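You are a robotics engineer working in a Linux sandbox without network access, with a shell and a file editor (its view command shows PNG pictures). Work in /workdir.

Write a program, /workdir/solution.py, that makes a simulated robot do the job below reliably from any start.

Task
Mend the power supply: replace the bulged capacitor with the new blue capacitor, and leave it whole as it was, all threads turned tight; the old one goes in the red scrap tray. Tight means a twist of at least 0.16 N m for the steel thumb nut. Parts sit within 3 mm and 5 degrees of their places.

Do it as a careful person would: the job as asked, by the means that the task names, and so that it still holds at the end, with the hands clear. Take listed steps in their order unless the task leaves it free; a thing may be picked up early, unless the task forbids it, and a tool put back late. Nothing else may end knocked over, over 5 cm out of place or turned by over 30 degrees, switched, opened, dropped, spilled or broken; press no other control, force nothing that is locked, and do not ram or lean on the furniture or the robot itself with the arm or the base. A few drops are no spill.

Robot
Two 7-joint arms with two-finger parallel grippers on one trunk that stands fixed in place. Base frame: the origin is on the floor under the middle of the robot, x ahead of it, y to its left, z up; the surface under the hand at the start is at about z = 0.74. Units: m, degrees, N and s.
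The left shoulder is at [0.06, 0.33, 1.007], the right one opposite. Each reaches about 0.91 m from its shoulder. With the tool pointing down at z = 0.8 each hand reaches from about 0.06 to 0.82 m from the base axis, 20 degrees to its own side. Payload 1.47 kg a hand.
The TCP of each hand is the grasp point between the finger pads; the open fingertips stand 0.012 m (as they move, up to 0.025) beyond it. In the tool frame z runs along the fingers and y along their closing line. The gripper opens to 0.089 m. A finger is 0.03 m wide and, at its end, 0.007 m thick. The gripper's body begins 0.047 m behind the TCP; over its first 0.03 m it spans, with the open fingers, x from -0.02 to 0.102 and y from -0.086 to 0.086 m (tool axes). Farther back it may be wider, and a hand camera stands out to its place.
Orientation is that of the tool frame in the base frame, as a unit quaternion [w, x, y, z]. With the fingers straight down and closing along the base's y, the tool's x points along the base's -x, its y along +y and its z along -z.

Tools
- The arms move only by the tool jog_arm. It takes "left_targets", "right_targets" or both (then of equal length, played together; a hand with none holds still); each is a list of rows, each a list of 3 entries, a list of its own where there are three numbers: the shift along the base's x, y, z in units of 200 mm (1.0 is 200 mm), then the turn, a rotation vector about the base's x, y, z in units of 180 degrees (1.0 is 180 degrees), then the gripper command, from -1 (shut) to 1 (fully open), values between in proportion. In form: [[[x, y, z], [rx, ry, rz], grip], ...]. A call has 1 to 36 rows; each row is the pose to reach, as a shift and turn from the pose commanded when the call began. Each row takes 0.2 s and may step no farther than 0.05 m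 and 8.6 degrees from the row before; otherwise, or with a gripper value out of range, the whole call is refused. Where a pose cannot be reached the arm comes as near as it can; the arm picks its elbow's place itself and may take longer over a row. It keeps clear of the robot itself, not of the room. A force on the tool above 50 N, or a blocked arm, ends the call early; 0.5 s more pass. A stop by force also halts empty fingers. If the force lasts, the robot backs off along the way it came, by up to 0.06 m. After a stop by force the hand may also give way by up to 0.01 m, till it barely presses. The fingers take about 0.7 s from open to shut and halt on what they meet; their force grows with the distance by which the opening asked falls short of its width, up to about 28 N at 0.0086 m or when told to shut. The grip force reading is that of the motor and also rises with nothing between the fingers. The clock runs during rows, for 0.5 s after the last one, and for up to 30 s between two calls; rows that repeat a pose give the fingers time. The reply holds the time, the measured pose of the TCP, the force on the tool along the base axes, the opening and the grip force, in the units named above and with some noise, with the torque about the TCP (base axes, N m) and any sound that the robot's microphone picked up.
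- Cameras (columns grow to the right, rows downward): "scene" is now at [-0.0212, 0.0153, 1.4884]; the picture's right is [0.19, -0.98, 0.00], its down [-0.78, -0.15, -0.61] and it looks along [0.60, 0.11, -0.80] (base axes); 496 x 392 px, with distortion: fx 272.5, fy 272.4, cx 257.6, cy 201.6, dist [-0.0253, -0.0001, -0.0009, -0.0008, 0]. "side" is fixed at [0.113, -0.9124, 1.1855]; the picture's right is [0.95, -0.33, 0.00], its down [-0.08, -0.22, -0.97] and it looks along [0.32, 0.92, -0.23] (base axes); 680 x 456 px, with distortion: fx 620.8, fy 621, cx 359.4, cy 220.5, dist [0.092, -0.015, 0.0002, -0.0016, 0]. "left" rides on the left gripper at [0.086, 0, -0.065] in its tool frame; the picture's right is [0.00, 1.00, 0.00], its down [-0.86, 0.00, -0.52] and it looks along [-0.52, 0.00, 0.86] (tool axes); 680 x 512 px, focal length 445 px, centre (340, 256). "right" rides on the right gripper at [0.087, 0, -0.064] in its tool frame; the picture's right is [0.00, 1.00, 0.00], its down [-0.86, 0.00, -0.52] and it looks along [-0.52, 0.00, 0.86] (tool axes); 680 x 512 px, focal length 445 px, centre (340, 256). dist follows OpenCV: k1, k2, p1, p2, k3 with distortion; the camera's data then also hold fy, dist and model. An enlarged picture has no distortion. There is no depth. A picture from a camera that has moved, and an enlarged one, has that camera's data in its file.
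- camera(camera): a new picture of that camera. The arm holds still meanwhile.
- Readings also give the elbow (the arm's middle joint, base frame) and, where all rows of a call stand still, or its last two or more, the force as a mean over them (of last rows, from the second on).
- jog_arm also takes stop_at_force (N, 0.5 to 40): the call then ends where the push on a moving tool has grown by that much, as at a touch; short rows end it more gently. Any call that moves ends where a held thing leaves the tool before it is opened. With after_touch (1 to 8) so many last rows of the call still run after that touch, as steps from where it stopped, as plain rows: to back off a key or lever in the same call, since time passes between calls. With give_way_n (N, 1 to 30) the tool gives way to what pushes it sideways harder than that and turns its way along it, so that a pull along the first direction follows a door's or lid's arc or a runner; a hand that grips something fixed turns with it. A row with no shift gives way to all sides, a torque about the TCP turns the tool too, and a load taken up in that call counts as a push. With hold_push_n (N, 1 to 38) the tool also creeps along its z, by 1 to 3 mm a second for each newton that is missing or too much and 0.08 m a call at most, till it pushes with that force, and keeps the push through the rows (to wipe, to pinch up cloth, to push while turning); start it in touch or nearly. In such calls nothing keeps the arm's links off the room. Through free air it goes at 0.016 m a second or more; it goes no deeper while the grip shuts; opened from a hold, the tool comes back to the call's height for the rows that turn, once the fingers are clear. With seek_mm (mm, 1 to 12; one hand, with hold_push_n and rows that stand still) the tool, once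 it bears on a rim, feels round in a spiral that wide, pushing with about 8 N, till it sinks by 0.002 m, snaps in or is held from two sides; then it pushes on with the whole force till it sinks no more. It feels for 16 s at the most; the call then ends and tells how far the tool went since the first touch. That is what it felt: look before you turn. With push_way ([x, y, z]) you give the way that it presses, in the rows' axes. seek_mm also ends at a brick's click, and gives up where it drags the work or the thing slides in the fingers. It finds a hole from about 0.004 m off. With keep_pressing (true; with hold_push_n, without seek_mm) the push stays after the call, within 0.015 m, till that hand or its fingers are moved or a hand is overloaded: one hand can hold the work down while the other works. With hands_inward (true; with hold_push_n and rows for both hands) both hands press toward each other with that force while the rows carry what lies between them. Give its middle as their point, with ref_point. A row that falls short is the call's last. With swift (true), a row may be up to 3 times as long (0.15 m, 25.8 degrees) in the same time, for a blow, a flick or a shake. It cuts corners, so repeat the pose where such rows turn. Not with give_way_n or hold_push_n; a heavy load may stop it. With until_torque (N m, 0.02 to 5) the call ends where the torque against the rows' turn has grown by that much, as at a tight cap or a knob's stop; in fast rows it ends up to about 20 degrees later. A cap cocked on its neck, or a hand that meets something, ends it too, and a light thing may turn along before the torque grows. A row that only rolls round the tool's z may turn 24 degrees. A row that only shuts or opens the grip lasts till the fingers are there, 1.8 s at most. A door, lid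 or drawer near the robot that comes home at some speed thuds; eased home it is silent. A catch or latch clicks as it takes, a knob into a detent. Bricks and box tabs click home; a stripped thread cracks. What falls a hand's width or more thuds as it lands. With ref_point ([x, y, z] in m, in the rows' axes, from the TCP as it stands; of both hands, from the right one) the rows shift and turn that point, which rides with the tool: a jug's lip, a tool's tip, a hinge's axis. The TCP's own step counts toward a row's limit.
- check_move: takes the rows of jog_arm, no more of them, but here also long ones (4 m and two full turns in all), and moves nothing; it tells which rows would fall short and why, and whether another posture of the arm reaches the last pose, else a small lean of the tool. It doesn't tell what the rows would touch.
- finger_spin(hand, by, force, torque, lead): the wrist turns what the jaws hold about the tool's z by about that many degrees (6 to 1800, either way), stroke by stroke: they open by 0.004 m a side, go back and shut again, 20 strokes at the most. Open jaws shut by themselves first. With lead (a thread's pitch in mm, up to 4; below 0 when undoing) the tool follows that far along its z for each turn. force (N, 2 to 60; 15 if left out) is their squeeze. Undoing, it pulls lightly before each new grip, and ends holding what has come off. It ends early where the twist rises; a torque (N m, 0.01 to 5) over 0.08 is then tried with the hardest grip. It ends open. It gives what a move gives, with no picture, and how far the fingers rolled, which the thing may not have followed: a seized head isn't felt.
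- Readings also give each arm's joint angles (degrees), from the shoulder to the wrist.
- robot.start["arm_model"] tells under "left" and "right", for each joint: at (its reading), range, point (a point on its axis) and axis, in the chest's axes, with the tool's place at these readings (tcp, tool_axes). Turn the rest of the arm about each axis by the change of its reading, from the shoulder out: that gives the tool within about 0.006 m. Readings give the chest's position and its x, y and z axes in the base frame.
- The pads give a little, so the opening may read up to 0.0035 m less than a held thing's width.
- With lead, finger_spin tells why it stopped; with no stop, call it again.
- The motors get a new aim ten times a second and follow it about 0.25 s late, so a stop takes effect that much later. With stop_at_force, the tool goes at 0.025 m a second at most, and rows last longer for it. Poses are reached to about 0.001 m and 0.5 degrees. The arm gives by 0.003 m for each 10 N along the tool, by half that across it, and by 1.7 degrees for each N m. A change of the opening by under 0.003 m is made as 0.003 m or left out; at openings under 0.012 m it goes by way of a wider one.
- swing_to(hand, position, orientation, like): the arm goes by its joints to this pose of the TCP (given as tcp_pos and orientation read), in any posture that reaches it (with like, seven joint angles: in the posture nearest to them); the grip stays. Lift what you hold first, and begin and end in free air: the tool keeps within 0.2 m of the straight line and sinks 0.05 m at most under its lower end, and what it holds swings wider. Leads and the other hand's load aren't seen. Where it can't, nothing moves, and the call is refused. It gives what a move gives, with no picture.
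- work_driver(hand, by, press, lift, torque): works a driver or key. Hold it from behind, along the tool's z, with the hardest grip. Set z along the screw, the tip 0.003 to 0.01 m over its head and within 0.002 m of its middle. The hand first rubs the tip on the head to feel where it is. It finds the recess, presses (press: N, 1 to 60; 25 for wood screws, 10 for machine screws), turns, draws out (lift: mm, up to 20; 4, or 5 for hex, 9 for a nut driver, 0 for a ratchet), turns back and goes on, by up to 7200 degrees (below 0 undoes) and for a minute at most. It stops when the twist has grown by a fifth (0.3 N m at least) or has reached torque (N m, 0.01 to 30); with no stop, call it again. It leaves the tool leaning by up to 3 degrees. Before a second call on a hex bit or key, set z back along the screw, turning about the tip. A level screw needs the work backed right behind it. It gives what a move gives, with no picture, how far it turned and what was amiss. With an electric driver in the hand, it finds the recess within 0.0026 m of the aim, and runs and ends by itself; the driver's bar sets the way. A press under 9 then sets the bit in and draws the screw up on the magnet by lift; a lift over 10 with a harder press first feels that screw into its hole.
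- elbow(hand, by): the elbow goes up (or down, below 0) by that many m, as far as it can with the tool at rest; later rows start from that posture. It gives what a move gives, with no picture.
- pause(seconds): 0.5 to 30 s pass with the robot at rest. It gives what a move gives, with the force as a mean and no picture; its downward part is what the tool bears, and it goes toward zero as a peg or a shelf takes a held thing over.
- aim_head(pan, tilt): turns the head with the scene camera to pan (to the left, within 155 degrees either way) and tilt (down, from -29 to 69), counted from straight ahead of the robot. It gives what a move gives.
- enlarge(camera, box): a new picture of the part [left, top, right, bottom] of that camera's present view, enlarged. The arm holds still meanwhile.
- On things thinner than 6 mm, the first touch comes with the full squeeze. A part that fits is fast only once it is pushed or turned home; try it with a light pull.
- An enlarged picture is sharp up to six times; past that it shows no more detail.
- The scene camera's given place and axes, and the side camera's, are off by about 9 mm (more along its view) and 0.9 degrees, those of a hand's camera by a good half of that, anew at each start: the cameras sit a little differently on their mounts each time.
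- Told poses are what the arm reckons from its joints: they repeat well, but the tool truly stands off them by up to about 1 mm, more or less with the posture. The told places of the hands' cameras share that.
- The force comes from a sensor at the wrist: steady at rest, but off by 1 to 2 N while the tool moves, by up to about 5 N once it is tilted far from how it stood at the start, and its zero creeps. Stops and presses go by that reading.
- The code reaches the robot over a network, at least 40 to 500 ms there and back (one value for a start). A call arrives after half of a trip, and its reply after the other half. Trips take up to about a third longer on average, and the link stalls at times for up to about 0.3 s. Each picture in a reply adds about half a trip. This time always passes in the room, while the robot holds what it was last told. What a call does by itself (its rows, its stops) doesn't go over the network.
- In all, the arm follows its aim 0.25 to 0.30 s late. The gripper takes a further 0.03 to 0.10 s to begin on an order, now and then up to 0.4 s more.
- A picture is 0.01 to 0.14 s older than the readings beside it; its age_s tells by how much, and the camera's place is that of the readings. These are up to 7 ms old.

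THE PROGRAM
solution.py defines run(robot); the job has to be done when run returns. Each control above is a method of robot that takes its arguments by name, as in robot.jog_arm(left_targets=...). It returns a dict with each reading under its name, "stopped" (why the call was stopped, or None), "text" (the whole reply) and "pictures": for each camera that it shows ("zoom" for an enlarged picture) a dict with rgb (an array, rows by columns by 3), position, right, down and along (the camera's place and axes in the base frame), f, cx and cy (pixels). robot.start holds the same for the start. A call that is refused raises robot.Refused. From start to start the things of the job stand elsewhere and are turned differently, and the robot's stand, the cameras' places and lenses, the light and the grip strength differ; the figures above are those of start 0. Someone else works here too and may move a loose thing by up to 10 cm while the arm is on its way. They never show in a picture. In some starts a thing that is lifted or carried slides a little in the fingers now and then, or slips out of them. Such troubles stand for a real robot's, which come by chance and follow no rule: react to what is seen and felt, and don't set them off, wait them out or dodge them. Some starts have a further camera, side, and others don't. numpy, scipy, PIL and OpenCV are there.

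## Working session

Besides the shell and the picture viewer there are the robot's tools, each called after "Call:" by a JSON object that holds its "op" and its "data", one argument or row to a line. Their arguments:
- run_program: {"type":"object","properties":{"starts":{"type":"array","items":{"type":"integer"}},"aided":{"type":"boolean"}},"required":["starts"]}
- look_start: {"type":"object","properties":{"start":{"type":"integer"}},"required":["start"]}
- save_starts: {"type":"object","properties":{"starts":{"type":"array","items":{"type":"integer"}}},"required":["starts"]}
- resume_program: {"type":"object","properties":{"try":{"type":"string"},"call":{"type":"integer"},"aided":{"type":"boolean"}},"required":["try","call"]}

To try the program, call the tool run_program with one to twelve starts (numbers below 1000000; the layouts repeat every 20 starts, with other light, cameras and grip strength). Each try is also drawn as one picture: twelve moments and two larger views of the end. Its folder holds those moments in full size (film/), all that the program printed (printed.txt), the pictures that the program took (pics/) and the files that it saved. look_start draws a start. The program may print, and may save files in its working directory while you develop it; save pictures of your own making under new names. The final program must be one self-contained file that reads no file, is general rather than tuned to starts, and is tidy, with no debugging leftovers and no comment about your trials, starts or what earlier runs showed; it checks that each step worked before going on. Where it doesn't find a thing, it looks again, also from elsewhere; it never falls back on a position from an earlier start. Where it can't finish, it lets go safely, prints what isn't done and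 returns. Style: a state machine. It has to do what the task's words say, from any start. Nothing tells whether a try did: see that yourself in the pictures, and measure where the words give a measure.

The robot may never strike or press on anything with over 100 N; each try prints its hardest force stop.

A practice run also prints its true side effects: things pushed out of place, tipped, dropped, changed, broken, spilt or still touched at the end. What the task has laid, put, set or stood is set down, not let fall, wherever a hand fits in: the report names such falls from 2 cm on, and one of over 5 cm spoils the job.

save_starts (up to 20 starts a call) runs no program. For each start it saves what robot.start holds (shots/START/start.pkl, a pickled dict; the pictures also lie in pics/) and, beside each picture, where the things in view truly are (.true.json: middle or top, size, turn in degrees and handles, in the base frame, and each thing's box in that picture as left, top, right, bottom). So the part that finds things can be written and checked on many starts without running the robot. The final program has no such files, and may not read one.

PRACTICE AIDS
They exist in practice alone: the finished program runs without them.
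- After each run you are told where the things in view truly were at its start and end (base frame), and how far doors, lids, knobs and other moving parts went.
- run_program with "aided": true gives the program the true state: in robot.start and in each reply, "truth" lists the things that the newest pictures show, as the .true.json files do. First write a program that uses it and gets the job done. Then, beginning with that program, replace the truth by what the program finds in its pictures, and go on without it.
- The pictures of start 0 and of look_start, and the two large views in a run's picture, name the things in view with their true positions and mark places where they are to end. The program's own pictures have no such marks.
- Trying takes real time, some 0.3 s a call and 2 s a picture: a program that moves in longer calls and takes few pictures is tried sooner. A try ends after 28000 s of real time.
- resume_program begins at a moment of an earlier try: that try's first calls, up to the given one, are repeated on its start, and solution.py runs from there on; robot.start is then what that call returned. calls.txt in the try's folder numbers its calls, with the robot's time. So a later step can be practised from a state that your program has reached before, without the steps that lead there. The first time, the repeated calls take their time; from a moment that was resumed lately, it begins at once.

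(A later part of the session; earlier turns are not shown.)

```bash
cd /workdir && cat src/50_parts.py
```

```text
# ---------------------------------------------------------------- the parts and the room for them

@dataclass(frozen=True)
class Grip:
    """A way to take a part: the tool's yaw against the part's, its pitch, its slide toward the camera's side,
    the play of the open jaws, and how much deeper than usual the fingers go."""
    yaw: float
    pitch: float = 0.0
    slide: float = 0.0
    play: float = 0.007
    deeper: float = 0.0


@dataclass(eq=False)
class Part:
    """A thing of the job. Its frame lies in the middle of its top.

    home is its pose in the supply's frame, pose where it lies loose, spot where it is to be set down. While it is
    lost it has no pose: last is where it went missing, and refuted holds the poses where it turned out not to be.
    """
    name: str
    shape: Shape
    depth: float = 0.0
    home: Pose = None
    pose: Pose = None
    spot: Pose = None
    fitted: bool = False
    lying_shape: Shape = None
    arm: Arm = None
    pitch: float = 0.0
    twist: float = 0.0
    last: Pose = None
    refuted: tuple = ()

    @property
    def corners(self):
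        points = np.vstack(self.shape.solids)
        return points.min(axis=0), points.max(axis=0)

    @property
    def height(self):
        return -self.corners[0][2]

    @property
    def points(self):
        low, high = self.corners
        return lattice(*(np.linspace(a, b, 2 + int((b - a) / step)) for a, b, step in zip(low, high, (0.025, 0.03, 0.07))))

    def box(self, pose):
        """The level box around it in a pose."""
        frame = Pose.level(pose.pos, pose.yaw)
        points = frame.inner(pose.outer(np.vstack(self.shape.solids)))
        return box_between(frame, points.min(axis=0), points.max(axis=0))

    def boxes(self, pose):
        """The room that it takes up: the tray is hollow."""
        if self.shape is not TRAY:
            return [self.box(pose)]
        low, high = self.corners
        inner_low, inner_high = low + [0.008, 0.008, TRAY_FLOOR_Z - BENCH_Z], high - 0.008
        return [*(box_between(pose, low, np.where(axis, inner_low, high)) for axis in np.eye(3)),
                *(box_between(pose, np.where(axis, inner_high, low), high) for axis in np.eye(3)[:2])]

    def floor(self, pose):
        frame, half = self.box(pose)
        return frame.pos[2] - half[2]

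    def lose(self, pose):
        self.fitted, self.pose, self.last, self.twist = False, None, pose, 0.0

    def lies(self, pose):
        """Whether it is a round thing on its side."""
        return bool(self.lying_shape) and pose.axes[2, 2] < 0.5

    def askew(self, pose):
        """Whether it is a plate that does not lie flat on the bench."""
        return self.shape in PLATES and not pose.near(self.resting(pose.pos, pose.yaw), 0.001, 1)

    @property
    def astray(self):
        """Whether it is loose and not known to rest on the bare bench."""
        return not self.fitted and (self.pose is None or self.askew(self.pose) or self.floor(self.pose) > BENCH_Z + 0.002)

    def resting(self, place, yaw=0.0, lying=False, floor=BENCH_Z):
        """Its pose when it rests on a level."""
        if lying:
            return Pose(at_height(place, floor + CAP_RADIUS), turn(UP * yaw) @ LYING)
        return Pose.level(at_height(place, floor + self.height), yaw)

    def width(self, pose, grip):
        """Its size along the closing line of the jaws."""
        if self.lies(pose):
            return CAP_LENGTH if grip.yaw % 180 == 0 else 2 * CAP_RADIUS
        roll = math.asin(abs(pose.axes[2, 1]))
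        return 2 * self.corners[1][1] * math.cos(roll) + self.height * math.sin(roll)

    def tool_pose(self, pose, grip):
        """The tool's pose for a grip: its axis runs through the part, its fingers end at the part's depth."""
        width, axes = self.width(pose, grip), tool_axes(pose.yaw + grip.yaw, grip.pitch)
        if self.lies(pose):
            point = pose.outer([0, 0, -(CAP_LENGTH if width == CAP_LENGTH else CAP_LENGTH - PLUG_LENGTH) / 2])
            point, below = point - heading(pose.yaw + grip.yaw) * grip.slide, CAP_RADIUS - 0.0006
        else:
            point = pose.outer(-heading(grip.yaw) * grip.slide - UP * self.depth / 2)
            below = np.abs(pose.axes[2]) @ [0, self.corners[1][1], self.depth / 2] + grip.deeper
        slant = math.radians(abs(grip.pitch))
        return Pose(point - axes[:, 2] * (tip_length(width) - (below - 0.015 * math.sin(slant)) / math.cos(slant)), axes)


def on_bench(tool):
    """The tool's pose, raised as far as it takes to keep the fingertips out of the bench."""
    return tool.moved(UP * max(0.0, BENCH_Z - 0.001 - tool.outer(hand_points(0.04))[:, 2].min()))


def box_between(frame, low, high):
    """A box as the frame in its middle and its half sizes."""
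    return frame @ Pose.level(np.add(low, high) / 2), np.subtract(high, low) / 2


class Clutter:
    """Level boxes to keep clear of."""

    def __init__(self, boxes):
        self.boxes = boxes

    def gaps(self, points):
        """The distance from each point to the nearest box; below zero inside one."""
        least = np.inf
        for frame, half in self.boxes:
            outside = np.abs(frame.inner(points)) - half
            least = np.minimum(least, np.linalg.norm(np.maximum(outside, 0), axis=-1) + np.minimum(outside.max(axis=-1), 0))
        return least

    def gap(self, points):
        return float(self.gaps(points).min())

    def floors(self, points):
        """The height of the topmost surface under each point."""
        return np.max([np.where((np.abs(frame.inner(points)) < half)[..., :2].all(axis=-1), frame.pos[2] + half[2], BENCH_Z)
                       for frame, half in self.boxes], axis=0)

    def above(self, z):
        return Clutter([(frame, half) for frame, half in self.boxes if frame.pos[2] + half[2] > z])

    def shows(self, points, eye):
        """Whether no box stands between each point and the eye."""
        rays = (eye - points) / (eye - points)[:, 2:]
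        return self.gaps(points + np.arange(0, 0.1, 0.008)[:, None, None] * rays).min(axis=0) > -0.005


class Bench:
    """What is known of the bench: the supply's frame (x along its studs, y to its back), the parts, the edges."""
    CHASSIS = (((-0.135, -0.041, 0), (0.135, 0.13, DECK_Z)),
               ((-0.117, 0.06, 0), (-0.033, 0.122, BENCH_Z + 0.12)), ((0.052, 0.066, 0), (0.108, 0.12, BENCH_Z + 0.11)),
               ((-0.091, -0.009, 0), (-0.073, 0.009, STUD_TIP_Z)), ((0.073, -0.009, 0), (0.091, 0.009, STUD_TIP_Z)))
    BEHIND_SUPPLY = (((-0.25, 0.17, 0), (0.3, 0.5, BENCH_Z + 0.1)), ((-0.25, 0.21, 0), (0.3, 0.5, BENCH_Z + 0.27)))

    def __init__(self, arms):
        self.arms = arms
        self.supply = self.front = self.left = None
        self.blocked, self.misses = [], []
        self.sockets = [Pose.level([index * SOCKET_PITCH, 0, CAP_TOP_Z], -90) for index in (-1, 0, 1)]
        self.nuts = [Part(f"{side} thumb nut", NUT, 0.012, Pose.level([sign * STUD_SPAN / 2, 0, NUT_TOP_Z]), fitted=True)
                     for side, sign in (("left", -1), ("right", 1))]
        self.plates = [Part(name, shape, depth, Pose.level([0, 0, CAP_TOP_Z + rise]), fitted=True)
                       for name, shape, depth, rise in (("cover", COVER, 0.022, 0.013), ("insulating strip", STRIP, 0.0036, 0.01),
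                                                        ("clamp bar", BAR, 0.0055, 0.006))]
        self.old = Part("bulged capacitor", OLD_CAP, 0.025, self.sockets[1], fitted=True, lying_shape=LYING_OLD_CAP)
        self.new = Part("new capacitor", NEW_CAP, 0.025, self.sockets[1], lying_shape=LYING_NEW_CAP)
        self.tray, self.block = Part("scrap tray", TRAY), Part("block", BLOCK)
        self.parts = [*self.nuts, *self.plates, self.old, self.new, self.tray, self.block]

    def clutter(self, *ignored, booked=()):
        boxes = [box_between(self.supply, low, high) for low, high in self.CHASSIS + self.BEHIND_SUPPLY]
        boxes += [self.new.box(self.supply @ socket) for socket in self.sockets if not socket.near(self.new.home, 0.01, 180)]
        for part in self.parts:
            if part not in ignored and (part.fitted or part.pose):
                boxes += part.boxes(self.supply @ part.home if part.fitted else part.pose)
        return Clutter(boxes + list(booked))

    def home(self, part, arm=None):
        return (arm or part.arm).supply @ part.home

    # ---- grips

    def sweep(self, nut):
        """Half of the angle through which one stroke turns the nut."""
        return 55 if nut.pitch else 130

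    def home_strain(self, part, grip):
        """How awkward it is for the part's arm to work on it in the supply with this grip."""
        home = self.home(part)
        if part.shape is NUT:
            middle = part.arm.easy_yaw(home.pos)
            return max(part.arm.strain(part.tool_pose(Pose.level(home.pos, middle + side * self.sweep(part)), Grip(0, part.pitch)), 0.03)
                       for side in (-1, 1))
        return part.arm.strain(part.tool_pose(home, grip), 0.035 + part.height)

    def home_grips(self, part):
        """The grips that suit the part's place in the supply, each with its cost."""
        if part.shape is NUT:
            strain = self.home_strain(part, None)
            return [(strain, Grip(yaw, part.pitch)) for yaw in range(0, 360, 20)]
        if part.lying_shape:
            grips = [(abs(skew) / 20, Grip(yaw + skew, part.pitch)) for yaw in (90, -90) for skew in (0, 12, -12, 24, -24)]
        else:
            grips = [(0.0, Grip(yaw, slide=0.012)) for yaw in (0, 180)]
        return [(cost + self.home_strain(part, grip), grip) for cost, grip in grips]

    def assign(self, part):
        """Choose the arm that works on the part in the supply, and how far its hand has to lean to get there."""
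        options = []
        for part.arm, part.pitch in itertools.product(self.arms, (0,) if part in self.plates else (0, 14, 20, 26)):
            cost = min(cost for cost, _ in self.home_grips(part)) + part.pitch / 12
            options.append((cost + 0.2 * flat_distance(self.home(part).pos, part.arm.shoulder), part.arm, part.pitch))
        cost, part.arm, part.pitch = min(options, key=lambda option: option[0])
        if cost == math.inf:
            raise Trouble(f"the place of the {part.name} is out of reach")

    def in_tray(self, part):
        tray = self.tray
        return bool(part.pose and tray.pose) and all(abs(tray.pose.inner(part.box(part.pose)[0].pos)[:2]) < tray.corners[1][:2])

    def useful_grips(self, part, pose):
        """The arms and grips with which the part's next step can be done straight away, each with its cost."""
        if part.lies(pose) and part is self.new:
            return [(0.0, arm, Grip(-90, 45)) for arm in self.arms]
        if part is self.old:
            return self.any_grips(part, pose)
        return [(cost, part.arm, grip) for cost, grip in self.home_grips(part) if cost < math.inf]

    def any_grips(self, part, pose):
        """The arms and grips that will do to move the part to a better place, each with its cost."""
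        if part in self.plates:
            grips = itertools.product((0, 180), (0, 20), np.linspace(-0.08, 0.08, 17))
        elif part.lies(pose):
            grips = itertools.product((0, 90, 180, -90), (0, 20, -20), (0, 0.007, -0.007))
        else:
            grips = itertools.product(range(0, 360, 20), (0, 20), (0,))
        return [(abs(pitch) / 40 + abs(slide) * 10 + (slide / 0.06) ** 4 + (play < 0.005), arm, Grip(yaw, pitch, slide, play))
                for (yaw, pitch, slide), play, arm in itertools.product(grips, (0.007, 0.0035), self.arms)]

    def hand_gap(self, clutter, tool, opening):
        return min(clutter.gap(tool.outer(hand_points(opening))), tool.outer(HAND_BODY)[:, 2].min() - BENCH_Z)

    def best_grip(self, part, pose, options, clutter, least_gap=0.004):
        """The cheapest of the options that the arm can reach with room for the hand, as (arm, grip), or None."""
        best = math.inf, None
        for cost, arm, grip in options:
            tool = part.tool_pose(pose, grip)
            misses = sum(tool.near(miss, 0.005, 8) for miss in self.misses)
            cost += arm.strain(tool, HOVER) + 0.3 * flat_distance(tool.pos, arm.shoulder) + 2 * misses
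            if cost < best[0] and misses < 2:
                cost += arm.way_to(tool)
                opening = part.width(pose, grip) + 2 * grip.play
                gap = self.hand_gap(clutter.above(tool.outer(hand_points(opening))[:, 2].min() + 0.003), tool, opening)
                cost += max(0.0, 0.014 - gap) * 150 + 4 * math.exp(-max(gap, -0.01) / 0.0025)
                if gap >= least_gap and cost < best[0]:
                    best = cost, (arm, grip)
        return best[1]

    def best_drag(self, part):
        """How to slide a hemmed-in part to where a hand can get at it: (arm, tool pose on its top, shift), or None."""
        pose, clutter = part.pose, self.clutter(part)
        around, middle = clutter.above(part.floor(pose) + 0.003), pose.outer([0, 0, -part.height / 2])
        summit = middle + UP * CAP_RADIUS if part.lies(pose) else pose.pos
        tops = [summit + pose.axes[:, 0] * slide for slide in ((0, 0.03, -0.03, 0.06, -0.06) if part.shape in PLATES else (0,))]
        tools = [Pose(top + UP * tip_length(0.0), tool_axes(pose.yaw + yaw)) for top in tops for yaw in (0, 90, 180, 270)]
        tightest = min(self.margins(pose.outer(part.points), around), 0.002) - 0.002
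        for distance, angle in itertools.product((0.02, 0.04, 0.07, 0.1), range(0, 360, 30)):
            way = np.outer(np.linspace(0, distance, 6), heading(pose.yaw + angle))
            if (self.margins(pose.outer(part.points) + way[:, None], around).min() < tightest
                    or clutter.floors(middle + way[-1]) < clutter.floors(middle) - 0.03
                    or not self.best_grip(part, pose.moved(way[-1]), self.any_grips(part, pose), clutter, 0.006)):
                continue
            for tool, arm in itertools.product(tools, self.arms):
                if all(arm.strain(tool.moved(shift), HOVER) < 2 and self.hand_gap(clutter, tool.moved(shift), 0.0) > 0.002 for shift in way):
                    return arm, tool, way[-1]
        return None

    # ---- places to put things

    def inland(self, points):
        """How far inside the bench's edges the points lie."""
        return (self.supply.inner(points)[..., :2] + [self.left, self.front]).min(axis=-1)

    def margins(self, points, clutter):
        """For each set of points, the room between it and other things or the bench's edge."""
        return np.minimum(clutter.gaps(points), self.inland(points) - 0.005).min(axis=-1)

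    def spot_cost(self, part, arm, hold, spot, clutter, room, limit=math.inf):
        """How awkward it is to set the part down there and take it up again; hold is the tool in the part's frame."""
        tool = on_bench(spot @ hold)
        cost = arm.strain(tool, HOVER) + (arm.way_to(tool) / 2 if arm.loaded else 0.0)
        if cost >= limit:
            return math.inf
        gap = self.hand_gap(clutter, tool, (arm.load_width or 2 * part.corners[1][1]) + 0.014)
        cost += max(0.0, 0.016 - gap) * 100
        fits = gap > room - 0.004 and cost < limit and self.best_grip(part, spot, self.useful_grips(part, spot), clutter, room - 0.002)
        return cost if fits else math.inf

    def free_spot(self, part, arm, hold, clutter, lying=False, pull=None, room=0.009):
        """The best pose on the bench with so much room around, or None: near the supply, or packed toward pull."""
        places = self.supply.outer(lattice(np.arange(-self.left, 0.6, 0.0125), np.arange(-self.front, 0.16, 0.0125), (0,)))
        takers = [arm] if lying or part is self.old else [arm, part.arm]
        stretch = np.max([np.linalg.norm((places - taker.shoulder)[:, :2], axis=1) for taker in takers], axis=0)
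        places, stretch = places[stretch < 0.72], stretch[stretch < 0.72]
        ample = 0.05 if part.lying_shape else 0.03
        roll_off = np.maximum(0.12 - self.inland(places), 0) * (5 if part in self.plates else 25)
        options = []
        for yaw in self.supply.yaw + np.arange(0, 180, 15):
            points = places[:, None] + part.resting(np.zeros(3), yaw, lying).outer(part.points)
            gaps = self.margins(points, clutter)
            if pull is None:
                costs = (1.5 * np.maximum(ample - gaps, 0) / ample + 2 * np.linalg.norm(places - self.supply.pos, axis=1)
                         + 4 * np.maximum(stretch - 0.58, 0) + roll_off)
            else:
                costs = -40 * (points @ pull).min(axis=1)
            options += [(cost, place, yaw) for cost, place in zip(costs[gaps > room], places[gaps > room])]
        least, best = math.inf, None
        for cost, place, yaw in sorted(options, key=lambda option: option[0]):
            if cost >= least - 0.1:
                break
            for flip in (0, 180):
                spot = part.resting(place, yaw + flip, lying)
                if lying and self.margins(spot.outer(part.points), clutter) < room:
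                    continue
                total = cost + self.spot_cost(part, arm, hold, spot, clutter, room, least - 0.1 - cost)
                if total < least:
                    least, best = total, spot
        return best

    def home_grip(self, part):
        return min(self.home_grips(part), key=lambda option: option[0])[1]

    def lifting_grip(self, plate):
        """On the studs there is room to grip a thin plate deep; for the bar it lies between the capacitors."""
        grip = self.home_grip(plate)
        return Grip(grip.yaw, slide=0.021 if plate.shape is BAR else grip.slide, deeper=0.008 * (plate.shape is not COVER))

    def book_spots(self):
        """Plan where the plates will lie while they are off."""
        for pull in [None, *(heading(self.supply.yaw + angle) for angle in (0, 180, 90, -90, 45, -45, 135, -135))]:
            booked = []
            for plate in self.plates:
                home = self.home(plate)
                hold = home.inverse() @ plate.tool_pose(home, self.lifting_grip(plate))
                plate.spot = self.free_spot(plate, plate.arm, hold, self.clutter(self.new, booked=booked), pull=pull)
                booked += [plate.box(plate.spot)] if plate.spot else []
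            if len(booked) == len(self.plates):
                return

    def parking_spot(self, part, arm, hold, lying):
        """Where to set the part down: its booked spot if that is still free, else one that spares the other bookings."""
        clutter = self.clutter(part, booked=self.blocked)
        if (part.spot and part.lies(part.spot) == lying and self.margins(part.spot.outer(part.points), clutter) > 0.004
                and self.spot_cost(part, arm, hold, part.spot, clutter, 0.007) < math.inf):
            return part.spot
        waiting = [plate for plate in self.plates if plate.spot and plate is not part and not lying]
        plates = [plate.box(plate.spot) for plate in waiting]
        fingers = [(plate.spot, np.array([0.025, plate.corners[1][1] + 0.035, 0.06])) for plate in waiting]
        for booked, room in ((plates + fingers, 0.009), (plates, 0.009), (plates, 0.006), ([], 0.009), ([], 0.005)):
            spot = self.free_spot(part, arm, hold, self.clutter(part, booked=booked + self.blocked), lying, room=room)
            if spot:
                return spot
        return None
```

View /workdir/runs/030_start0/film.png

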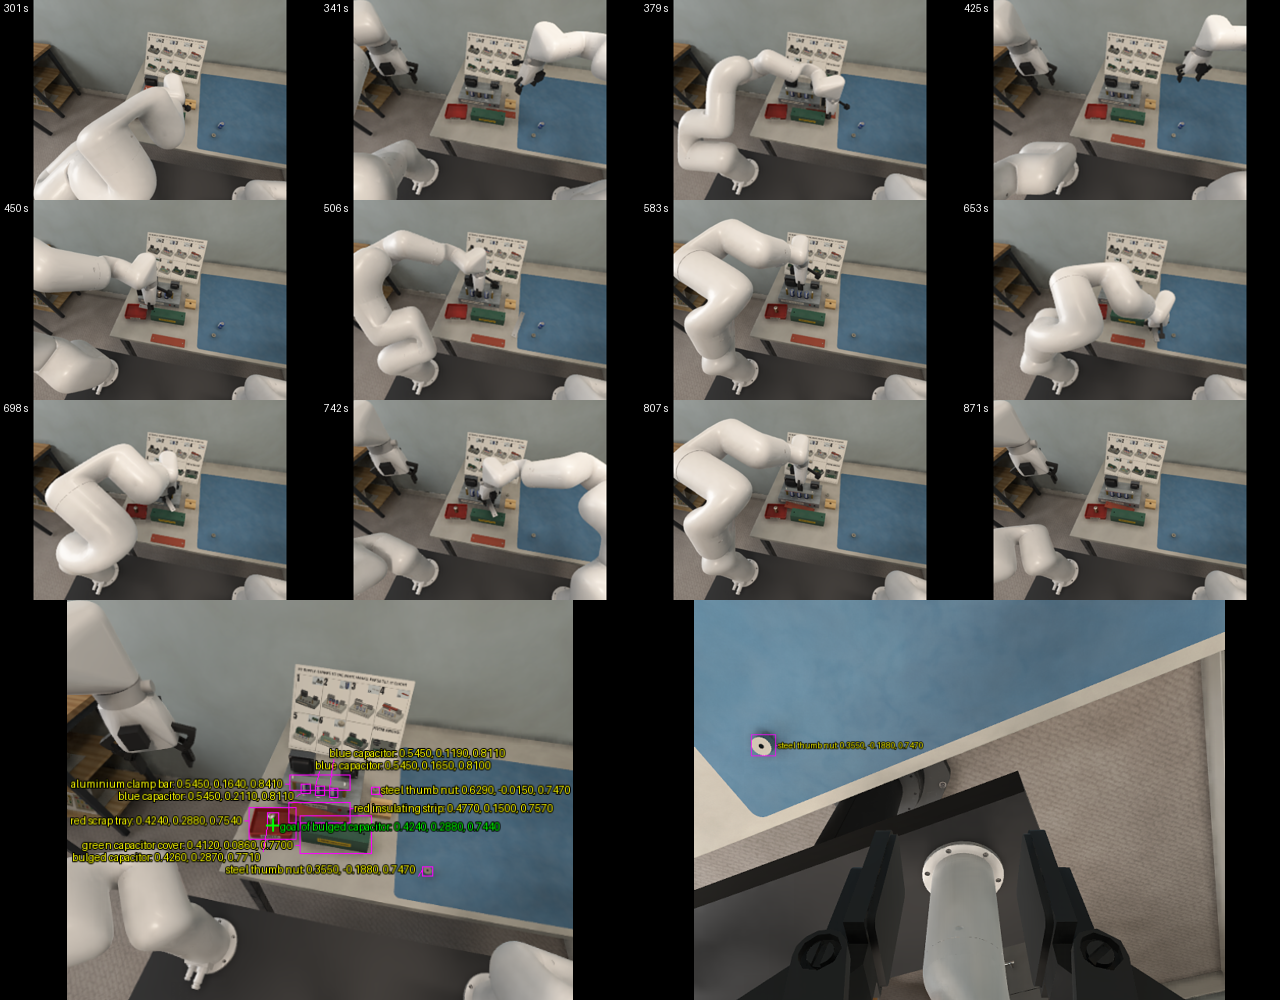

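```bash
cd /workdir && sed -n 1,400p src/60_job.py
```

```text
# ---------------------------------------------------------------- the job

class State(Enum):
    SURVEY = auto()
    CALIBRATE = auto()
    PLAN = auto()
    SEARCH = auto()
    REVIEW = auto()
    FETCH = auto()
    DRAG_OUT = auto()
    PARK = auto()
    UNDO_NUT = auto()
    LIFT_OFF = auto()
    FIND_OLD = auto()
    UNPLUG = auto()
    SCRAP_OLD = auto()
    CHECK_TRAY = auto()
    PLUG_IN = auto()
    PUT_ON = auto()
    START_NUT = auto()
    TIGHTEN = auto()
    INSPECT = auto()
    RECOVER = auto()
    GIVE_UP = auto()
    DONE = auto()


class Repair:
    """The state machine. Each state is a method of the same name that returns the next state or raises Trouble."""
    MOST_TROUBLES, MOST_VISITS = 5, 14

    def __init__(self, robot):
        self.link = Link(robot)
        self.arms = [Arm(self.link, side) for side in ("left", "right")]
        self.bench = Bench(self.arms)
        self.part = self.grip = self.hold = self.bump = None
        self.scrapped = False
        self.troubles, self.visits = Counter(), Counter()

    def run(self, state=State.SURVEY):
        while state is not State.DONE:
            step = state, self.part
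            self.visits[step] += 1
            if self.visits[step] > self.MOST_VISITS and state not in (State.PLAN, State.GIVE_UP):
                state = State.GIVE_UP
            try:
                state = getattr(self, state.name.lower())()
            except Trouble as trouble:
                print(f"{state.name.lower()}: {trouble}")
                self.troubles[step] += 1
                state = State.RECOVER if self.troubles[step] < self.MOST_TROUBLES else State.GIVE_UP

    # ---- moving about

    def use(self, arm):
        """Hand the work to an arm; the other one goes out of the way."""
        if arm is not self.arm:
            self.rest()
            self.arm = arm

    def rest(self):
        self.travel(self.arm.rest_pose)
        self.arm.raise_elbow()

    def travel(self, goal, opening=None):
        """Go to a pose in free air, high enough to clear everything with the hand and its load, even if that droops."""
        arm, start = self.arm, self.arm.aim
        arm.opening = arm.opening if opening is None else opening
        points, clutter = hand_points(max(arm.opening, arm.width)), self.bench.clutter(self.hold and self.part)
        if self.hold:
            droops = (0, 30, 60) if abs(self.grip.slide) > 0.035 else (0,)
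            load = self.hold.inner(self.part.points) - UP * tip_length(arm.width)
            points = np.vstack([points, *(load @ turn([0, -droop * np.sign(self.grip.slide), 0]) + UP * tip_length(arm.width) for droop in droops)])
        lowest = min(start.pos[2], goal.pos[2])
        widest, ends = -math.inf, None
        for z in np.arange(max(lowest, BENCH_Z + 0.09), BENCH_Z + 0.37, 0.012):
            corners = [pose if z <= pose.pos[2] else arm.drawn_in(pose.at(z)) for pose in (start, goal)]
            gap = clutter.gap(np.array([pose.outer(points) for pose in arm.route(*corners, step=0.015, swing=6)]))
            if gap > widest + 0.002:
                widest, ends = gap, corners
            if gap > 0.013:
                break
        swift, earlier_bump, self.bump = {} if self.hold else {"swift": True}, self.bump, goal
        arm.follow(line(start, ends[0].pos, 0.03) + arm.route(*ends, swing=16 if swift else 8) + line(ends[1], goal.pos, 0.025), **swift)
        if not arm.pose.near(goal, 0.008, 5):
            raise Trouble(f"the {arm.side} arm fell short of its goal")
        self.bump = earlier_bump

    def look_at(self, point, height, afresh=False):
        """Take a hand camera's picture of a point from above; afresh asks for another side than the present one."""
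        clutter, views = self.bench.clutter(), []
        for arm, wrist in itertools.product(self.arms, range(-135, 136, 15)):
            yaw = arm.easy_yaw(point) + wrist
            wanted = Pose(at_height(point, height) + (0.06 - 0.4 * (height - point[2])) * heading(yaw), tool_axes(yaw))
            pose = arm.drawn_in(wanted)
            cost = (min(arm.strain(pose), 9) / 3 + arm.way_to(pose) + 20 * flat_distance(pose.pos, wanted.pos)
                    + 300 * max(0.0, 0.015 - clutter.gap(pose.outer(hand_points(JAW_OPEN))))
                    + 3 * (afresh and abs(wrap(yaw - split_axes(self.arm.pose.axes)[0])) < 80))
            views.append((cost, arm, pose))
        _, arm, pose = min(views, key=lambda view: view[0])
        self.use(arm)
        self.travel(pose, JAW_OPEN)
        return arm.look()

    def look_round(self, place, afresh=False):
        """Two wide pictures of a place from different sides."""
        return [self.look_at(at_height(place, BENCH_Z + 0.03), BENCH_Z + 0.27, afresh) for afresh in (afresh, True)]

    # ---- seeing

    def sight(self, picture, part, around, radius, swing=180, floor=BENCH_Z):
        """The best sighting of a loose part that rests on a level within radius of a pose."""
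        others, sightings = self.bench.clutter(part), []

        def possible(places):
            if floor > BENCH_Z + 0.01:
                return abs(others.floors(places) - floor) < 0.003
            return others.shows(places, picture.eye) if part.shape.size < 0.06 else others.gaps(places - UP * 0.002) > -0.015

        for lying, shape in enumerate([part.shape, part.lying_shape] if part.lying_shape else [part.shape]):
            guess = part.resting(around.pos, around.yaw, lying, floor)
            anyhow = lying != part.lies(around)
            sightings.append(picture.find(shape, guess, radius + CAP_LENGTH * anyhow, 180 if anyhow else swing,
                                          possible if radius > 0.03 or anyhow else None))
        best = max(sightings, key=lambda sighting: sighting.merit + 0.08 * (part.lies(sighting.pose) == part.lies(around)))
        beneath = others.floors(part.box(best.pose)[0].pos) - floor
        if 0.002 < beneath < 0.008 and part is not self.bench.tray:
            ray = picture.eye - best.pose.pos
            return picture.fit(best.shape, best.pose.moved(ray * beneath / ray[2]))
        return best

    def locate(self, picture, part, radius=0.13):
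        """Look for a loose part where it was, then on the bench around there. Tells whether it was found."""
        if part.askew(part.pose):
            picture.screen = self.bench.clutter(part)
            sighting = picture.find(part.shape, part.pose, 0.012)
            found = sighting.merit > 0.4
        else:
            sighting = self.sight(picture, part, part.pose, 0.02, 12, part.floor(part.pose))
            if sighting.merit < 0.66:
                sighting = max(sighting, self.sight(picture, part, part.pose, radius), key=lambda seen: seen.merit)
            found = sighting.sure
        if found:
            part.pose = sighting.pose
        else:
            part.refuted += (part.pose,)
            part.lose(part.pose)
        return found

    def keep_track(self, picture, radius):
        """Follow up the other loose things in a picture, as far as it shows them well."""
        for other in self.bench.parts:
            if other is self.part or other.astray and other is not self.bench.old or other.fitted or other.pose is None:
                continue
            pixel = picture.project(other.pose.pos)
            if all(-60 < pixel) and all(pixel < np.add(picture.rgb.shape[1::-1], 60)):
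                picture.screen = self.bench.clutter(other)
                sighting = self.sight(picture, other, other.pose, 0.015, 8, other.floor(other.pose))
                if sighting.merit < 0.55 and radius:
                    sighting = self.sight(picture, other, other.pose, radius)
                other.pose = sighting.pose if sighting.merit > 0.7 and sighting.seen > 0.5 else other.pose
        picture.screen = None

    def facing_stripe(self, picture, cap):
        """An upright capacitor's pose with x toward its stripe; where its top glares, from another side."""
        for further in range(4):
            pose = stripe_pose(picture, cap)
            if pose:
                return pose
            picture = self.look_at(cap.pos, cap.pos[2] + 0.065 + 0.012 * further, afresh=True)
        raise Trouble("the capacitor's stripe does not show")

    def candidates(self, pictures, part, around):
        """The poses that a lost part may have in two pictures, on the bench or on other things; the likeliest first."""
        others = self.bench.clutter(part)
        if part.shape in PLATES:
            for picture in pictures:
                picture.screen = others
            sightings = pictures[0].find_askew(pictures[1], part.shape, around.pos, 0.16)
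            best = max(sightings, key=lambda sighting: sighting.merit)
            flat = pictures[0].fit(part.shape, part.resting(best.pose.pos, best.pose.yaw), also=pictures[1:])
            sightings = [flat] if flat.merit > best.merit - 0.08 and flat.pose.near(best.pose, 0.006, 15) else sightings
            sightings = [sighting for sighting in sightings if sighting.merit > 0.48]
        else:
            tops = [(frame, math.hypot(*half[:2]) + 0.02, frame.pos[2] + half[2]) for frame, half in others.above(BENCH_Z + 0.012).boxes
                    if part is not self.bench.tray and 0.013 < min(half[:2]) < 0.1 and flat_distance(frame.pos, around.pos) < 0.17]
            sightings = [self.sight(picture, part, frame, radius, floor=floor)
                         for picture in pictures for frame, radius, floor in [(around, 0.17, BENCH_Z), *tops]]
            sightings = [sighting for sighting in sightings if sighting.sure]
        return [sighting.pose for sighting in sorted(sightings, key=lambda sighting: -sighting.merit)
                if sum(sighting.pose.near(pose, 0.008, 180) for pose in part.refuted) < 1 + (sighting.merit > 0.7)]

    def measure_hold(self):
        """See how the part sits in the fingers."""
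        part, picture, tool = self.part, self.arm.look(at_load=True), self.arm.pose
        guess = tool @ self.hold.inverse()
        if part.shape in PLATES:
            hole = min(stud_places(guess, guess.pos[2]), key=lambda place: flat_distance(place, picture.eye))
            mark = picture.find(HOLE, Pose.level(hole), 0.012, free_height=True)
            if not mark.sure:
                raise Trouble(f"the hole of the {part.name} does not show in the fingers")
            sighting = picture.fit(part.shape, guess.moved(at_height(mark.pose.pos - hole, 0.0)))
        else:
            sighting = picture.find(part.shape, guess, 0.012)
        tilts = [tool.axes[:, 1]] * (part.shape in PLATES)
        slid = picture.fit(part.shape, sighting.pose, (14, 8, 5, 3, 2), free_height=True, tilts=tilts)
        if slid.support > sighting.support and not slid.pose.near(sighting.pose, 0.002, 3):
            sighting = slid
        if sighting.support < 0.4:
            raise Trouble(f"the {part.name} does not sit well in the fingers")
        pose = part is self.bench.new and cross_pose(picture, sighting.pose) or sighting.pose
        self.hold = pose.inverse() @ tool

    # ---- taking and leaving

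    def close_on(self, pose, grip, by_touch=False):
        """Lower the open jaws round the part from above its pose, and shut them. A fallen plate is gripped deep."""
        arm, part = self.arm, self.part
        tool, width, askew = part.tool_pose(pose, grip), part.width(pose, grip), not part.fitted and part.askew(pose)
        growth = (tip_length(width) - tip_length(arm.opening)) * -tool.axes[2, 2] + 0.0005
        shortfall = 0.004 + abs(pose.axes[2, 1]) * 0.01 if askew else np.clip(0.4 * part.depth, 0.002, 0.009) + grip.deeper
        self.bench.misses.append(tool)
        met = arm.feel(tool.moved(-UP * (0.009 if askew else (growth + 0.004) * by_touch)), gentle=0.016 if askew else 0.008)
        if met < (by_touch and not askew) or arm.pose.pos[2] > tool.pos[2] + shortfall:
            self.bump = pose
            raise Trouble(f"the fingers did not get down round the {part.name}")
        if met:
            arm.rise(growth)
        full_width = 2 * part.corners[1][1]
        arm.squeeze(*((min(part.height, full_width), math.hypot(part.height, full_width)) if askew else (width, width)))
        self.bench.misses.pop()
        self.take_over(pose, grip)

    def take_over(self, pose, grip):
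        """Note that the jaws hold the part, which they have centred; a plate that they hold flat they have levelled."""
        arm, part, tool = self.arm, self.part, self.arm.pose
        part.fitted, part.spot, part.refuted = False, part.spot if part.fitted or part.astray else pose, ()
        if not part.lies(pose):
            roll = math.degrees(math.asin(pose.axes[2, 1]))
            held = math.copysign(min(math.degrees(math.acos(min((arm.width + 0.002) / 2 / part.corners[1][1], 1))), 35), roll)
            pose = pose.moved(-tool.axes[:, 1] * tool.inner(pose.pos)[1], pose.axes[:, 0] * (held * (part.shape in PLATES) - roll))
        self.grip, self.hold, arm.load_width = grip, pose.inverse() @ tool, arm.width

    def let_go(self):
        """Open the jaws gently and draw the hand back along its fingers."""
        arm = self.arm
        width, self.hold = arm.width, None
        arm.jaws(width + 0.0055)
        arm.jaws(min(width + 0.014, JAW_OPEN))
        back = line(arm.aim, arm.aim.outer([0, 0, -0.032]), 0.011)
        arm.follow(back + line(back[-1], back[-1].pos + UP * (HOVER - 0.032), 0.02))

    def set_down(self, spot):
        """Carry the part to a pose and leave it there once it touches."""
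        arm, tool = self.arm, on_bench(spot @ self.hold)
        doubt = 0.02 if self.part.pose and self.part.askew(self.part.pose) else 0.0
        self.bench.blocked.append(self.part.box(spot))
        self.travel(tool.moved(UP * 0.045))
        met = arm.feel(tool.moved(-UP * (0.008 + doubt / 2)), gentle=0.014 + 1.5 * doubt)
        if not met or arm.pose.pos[2] > tool.pos[2] + max(self.part.depth - 0.005, 0.004) + doubt:
            self.bump = spot
            raise Trouble(f"the {self.part.name} did not come to rest where it should")
        self.bench.blocked.pop()
        self.part.pose = spot
        self.let_go()

    def is_fast(self, free, lead_in=()):
        """After the poses of lead_in, pull lightly at what the jaws hold. If it is loose, it ends 10 mm higher."""
        arm = self.arm
        path = [arm.aim, *lead_in]
        arm.follow(path + [path[-1].moved(UP * 0.002)] * 3)
        return free - arm.support > 1.8 or arm.feel(arm.aim.moved(UP * 0.008), force=4)

    def unload(self, free):
        """Rise until the tool bears no more than it did in free air."""
        for _ in range(5):
            if self.arm.support - free < 1:
                break
            self.arm.rise(0.0003 * (self.arm.support - free))

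    # ---- states: getting to know the bench

    def survey(self):
        for self.arm in self.arms:
            self.arm.opening = JAW_OPEN
            self.arm.follow(self.arm.route(self.arm.aim, self.arm.rest_pose, swing=16), swift=True)
            self.arm.raise_elbow()
        bench, cover = self.bench, self.bench.plates[0]
        for pan in (None, 0, 35, -35):
            if pan is not None:
                self.link.call("aim_head", pan=pan, tilt=50)
            scene = Picture(self.link.call("camera", camera="scene")["pictures"]["scene"])
            sighting = scene.find(COVER, cover.home.moved([0.5, 0, 0]), 0.4, 180, reaches=(4, 2, 1.5))
            if sighting.sure:
                break
        else:
            raise Trouble("the supply does not show")
        facing_away = sighting.pose.axes[:, 1] @ sighting.pose.pos < 0
        bench.supply = Pose.level(at_height(sighting.pose.pos, 0.0), sighting.pose.yaw + 180 * facing_away)
        bench.front = bench_edge(scene, bench.supply, -bench.supply.axes[:, 1], (-0.1, 0.4))
        bench.left = bench_edge(scene, bench.supply, -bench.supply.axes[:, 0], (-0.15, 0.2))
        middle = bench.supply @ Pose.level([0.05, -0.08, BENCH_Z])
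        pixels = scene.project(middle.outer(oblong(0.5, 0.44))).clip(0, np.array(scene.rgb.shape[1::-1]) - 1)
        box = [int(value) for value in (*pixels.min(axis=0), *pixels.max(axis=0))]
        close = Picture(self.link.call("enlarge", camera="scene", box=box)["pictures"]["zoom"])
        for part in (bench.tray, bench.block, bench.new):
            sighting = self.sight(close, part, middle, 0.3)
            part.pose = sighting.pose if sighting.sure else None
        return State.CALIBRATE

    def calibrate(self):
        bench = self.bench
        for arm in self.arms[::-1]:
            if arm.supply:
                continue
            self.use(arm)
            near, far = sorted(stud_places(bench.supply, NUT_TOP_Z), key=lambda place: flat_distance(place, arm.shoulder))
            along = min((bench.supply.yaw, bench.supply.yaw + 180), key=lambda yaw: abs(wrap(yaw - arm.easy_yaw(near))))
            self.travel(arm.drawn_in(Pose((near + far) / 2 + UP * 0.115 - 0.025 * heading(along), tool_axes(along))), JAW_OPEN)
            pictures = [arm.look()]
            cover = pictures[0].find(COVER, bench.supply @ bench.plates[0].home, 0.06, 8, reaches=(24, 12, 6, 4), free_height=True)
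            if cover.merit < 0.3:
                raise Trouble(f"the cover does not show to the {arm.side} hand")
            rough = cover.pose.at(0.0)
            near = min(stud_places(rough, NUT_TOP_Z), key=lambda place: flat_distance(place, near))
            order = 1 if arm.wrist_angle(arm.pose) < 0 else -1
            for wrist, offset in ((-120, (0, 0, 0.035)), (-60, (0.06, 0.025, 0.04)), (0, (0, 0, 0.035)),
                                  (60, (0.06, -0.025, 0.04)), (120, (0, 0, 0.035))):
                axes = tool_axes(arm.easy_yaw(near) + order * wrist)
                self.travel(arm.drawn_in(Pose(near - axes @ offset, axes)))
                pictures.append(arm.look())
            arm.mount, arm.supply = adjust_mount(pictures, rough)
            for part in (bench.tray, bench.block, bench.new):
                part.pose = part.pose and arm.supply @ bench.supply.inverse() @ part.pose
            bench.supply = arm.supply
        for part in (*bench.nuts, *bench.plates, bench.new):
            bench.assign(part)
        bench.book_spots()
        return State.PLAN

    def plan(self):
        """Choose the next part and what to do with it."""
        bench = self.bench
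        if bench.supply is None:
            return State.SURVEY
        if bench.new.arm is None:
            return State.CALIBRATE
        strays = [part for part in (*bench.plates, *bench.nuts, bench.new) if part.astray]
        if bench.tray.pose is None:
            steps = [(bench.tray, True, State.SEARCH)]
        elif self.bump:
            steps = [(None, True, State.REVIEW)]
        elif strays:
            steps = [(min(strays, key=lambda part: self.troubles[State.SEARCH, part] + self.troubles[State.FETCH, part]), True, State.FETCH)]
        elif not bench.new.fitted:
            steps = [(bench.new, bench.new.lies(bench.new.pose), State.FETCH),
                     *((nut, nut.fitted, State.UNDO_NUT) for nut in bench.nuts),
                     *((plate, plate.fitted, State.LIFT_OFF) for plate in bench.plates),
                     (bench.old, bench.old.fitted, State.FIND_OLD),
                     (bench.old, not self.scrapped, State.FETCH),
                     (bench.new, True, State.FETCH)]
        else:
            steps = [*((plate, not plate.fitted, State.FETCH) for plate in bench.plates[::-1]),
                     *(step for nut in bench.nuts[::-1]
                       for step in ((nut, not nut.fitted, State.FETCH), (nut, nut.twist < SURELY_TIGHT, State.TIGHTEN))),
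                     (bench.old, not self.scrapped, State.FETCH),
                     (None, True, State.INSPECT)]
        self.part, _, state = next(step for step in steps if step[1])
        return state

    def search(self):
        """Look for a lost part: on the studs if it was lost there, then from above in widening circles."""
        part, bench = self.part, self.bench
        last = part.last or bench.supply @ Pose.level([0.05, -0.12, BENCH_Z])
        if part in bench.nuts + bench.plates and flat_distance(last.pos, bench.home(part).pos) < 0.02:
            part.fitted = (self.nut_on_stud() if part.shape is NUT else self.plate_on_studs()) is not None
            if part.fitted:
                return State.PLAN
        rings = [last.pos + radius * heading(angle) for radius, step in ((0.02, 360), (0.18, 60), (0.36, 40))
                 for angle in range(0, 360, step)]
        rings = [place for place in rings if bench.inland(place) > -0.02 and bench.supply.inner(place)[1] < 0.18 and place[0] > 0.25]
        pictures = []
        for place in [last.pos, *rings]:
            pictures = self.look_round(place, afresh=bool(pictures))
            for picture in pictures:
                self.keep_track(picture, 0.0)
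            part.pose = next(iter(self.candidates(pictures, part, Pose.level(place, last.yaw))), None)
            if part.pose:
                return State.PLAN
        raise Trouble(f"the {part.name} is nowhere to be seen")

    def review(self):
        """The hand has met something unforeseen: see where the loose things lie now."""
        place, self.bump, self.bench.blocked = self.bump.pos, None, []
        for picture in self.look_round(place):
            self.keep_track(picture, 0.11)
        return State.PLAN
```

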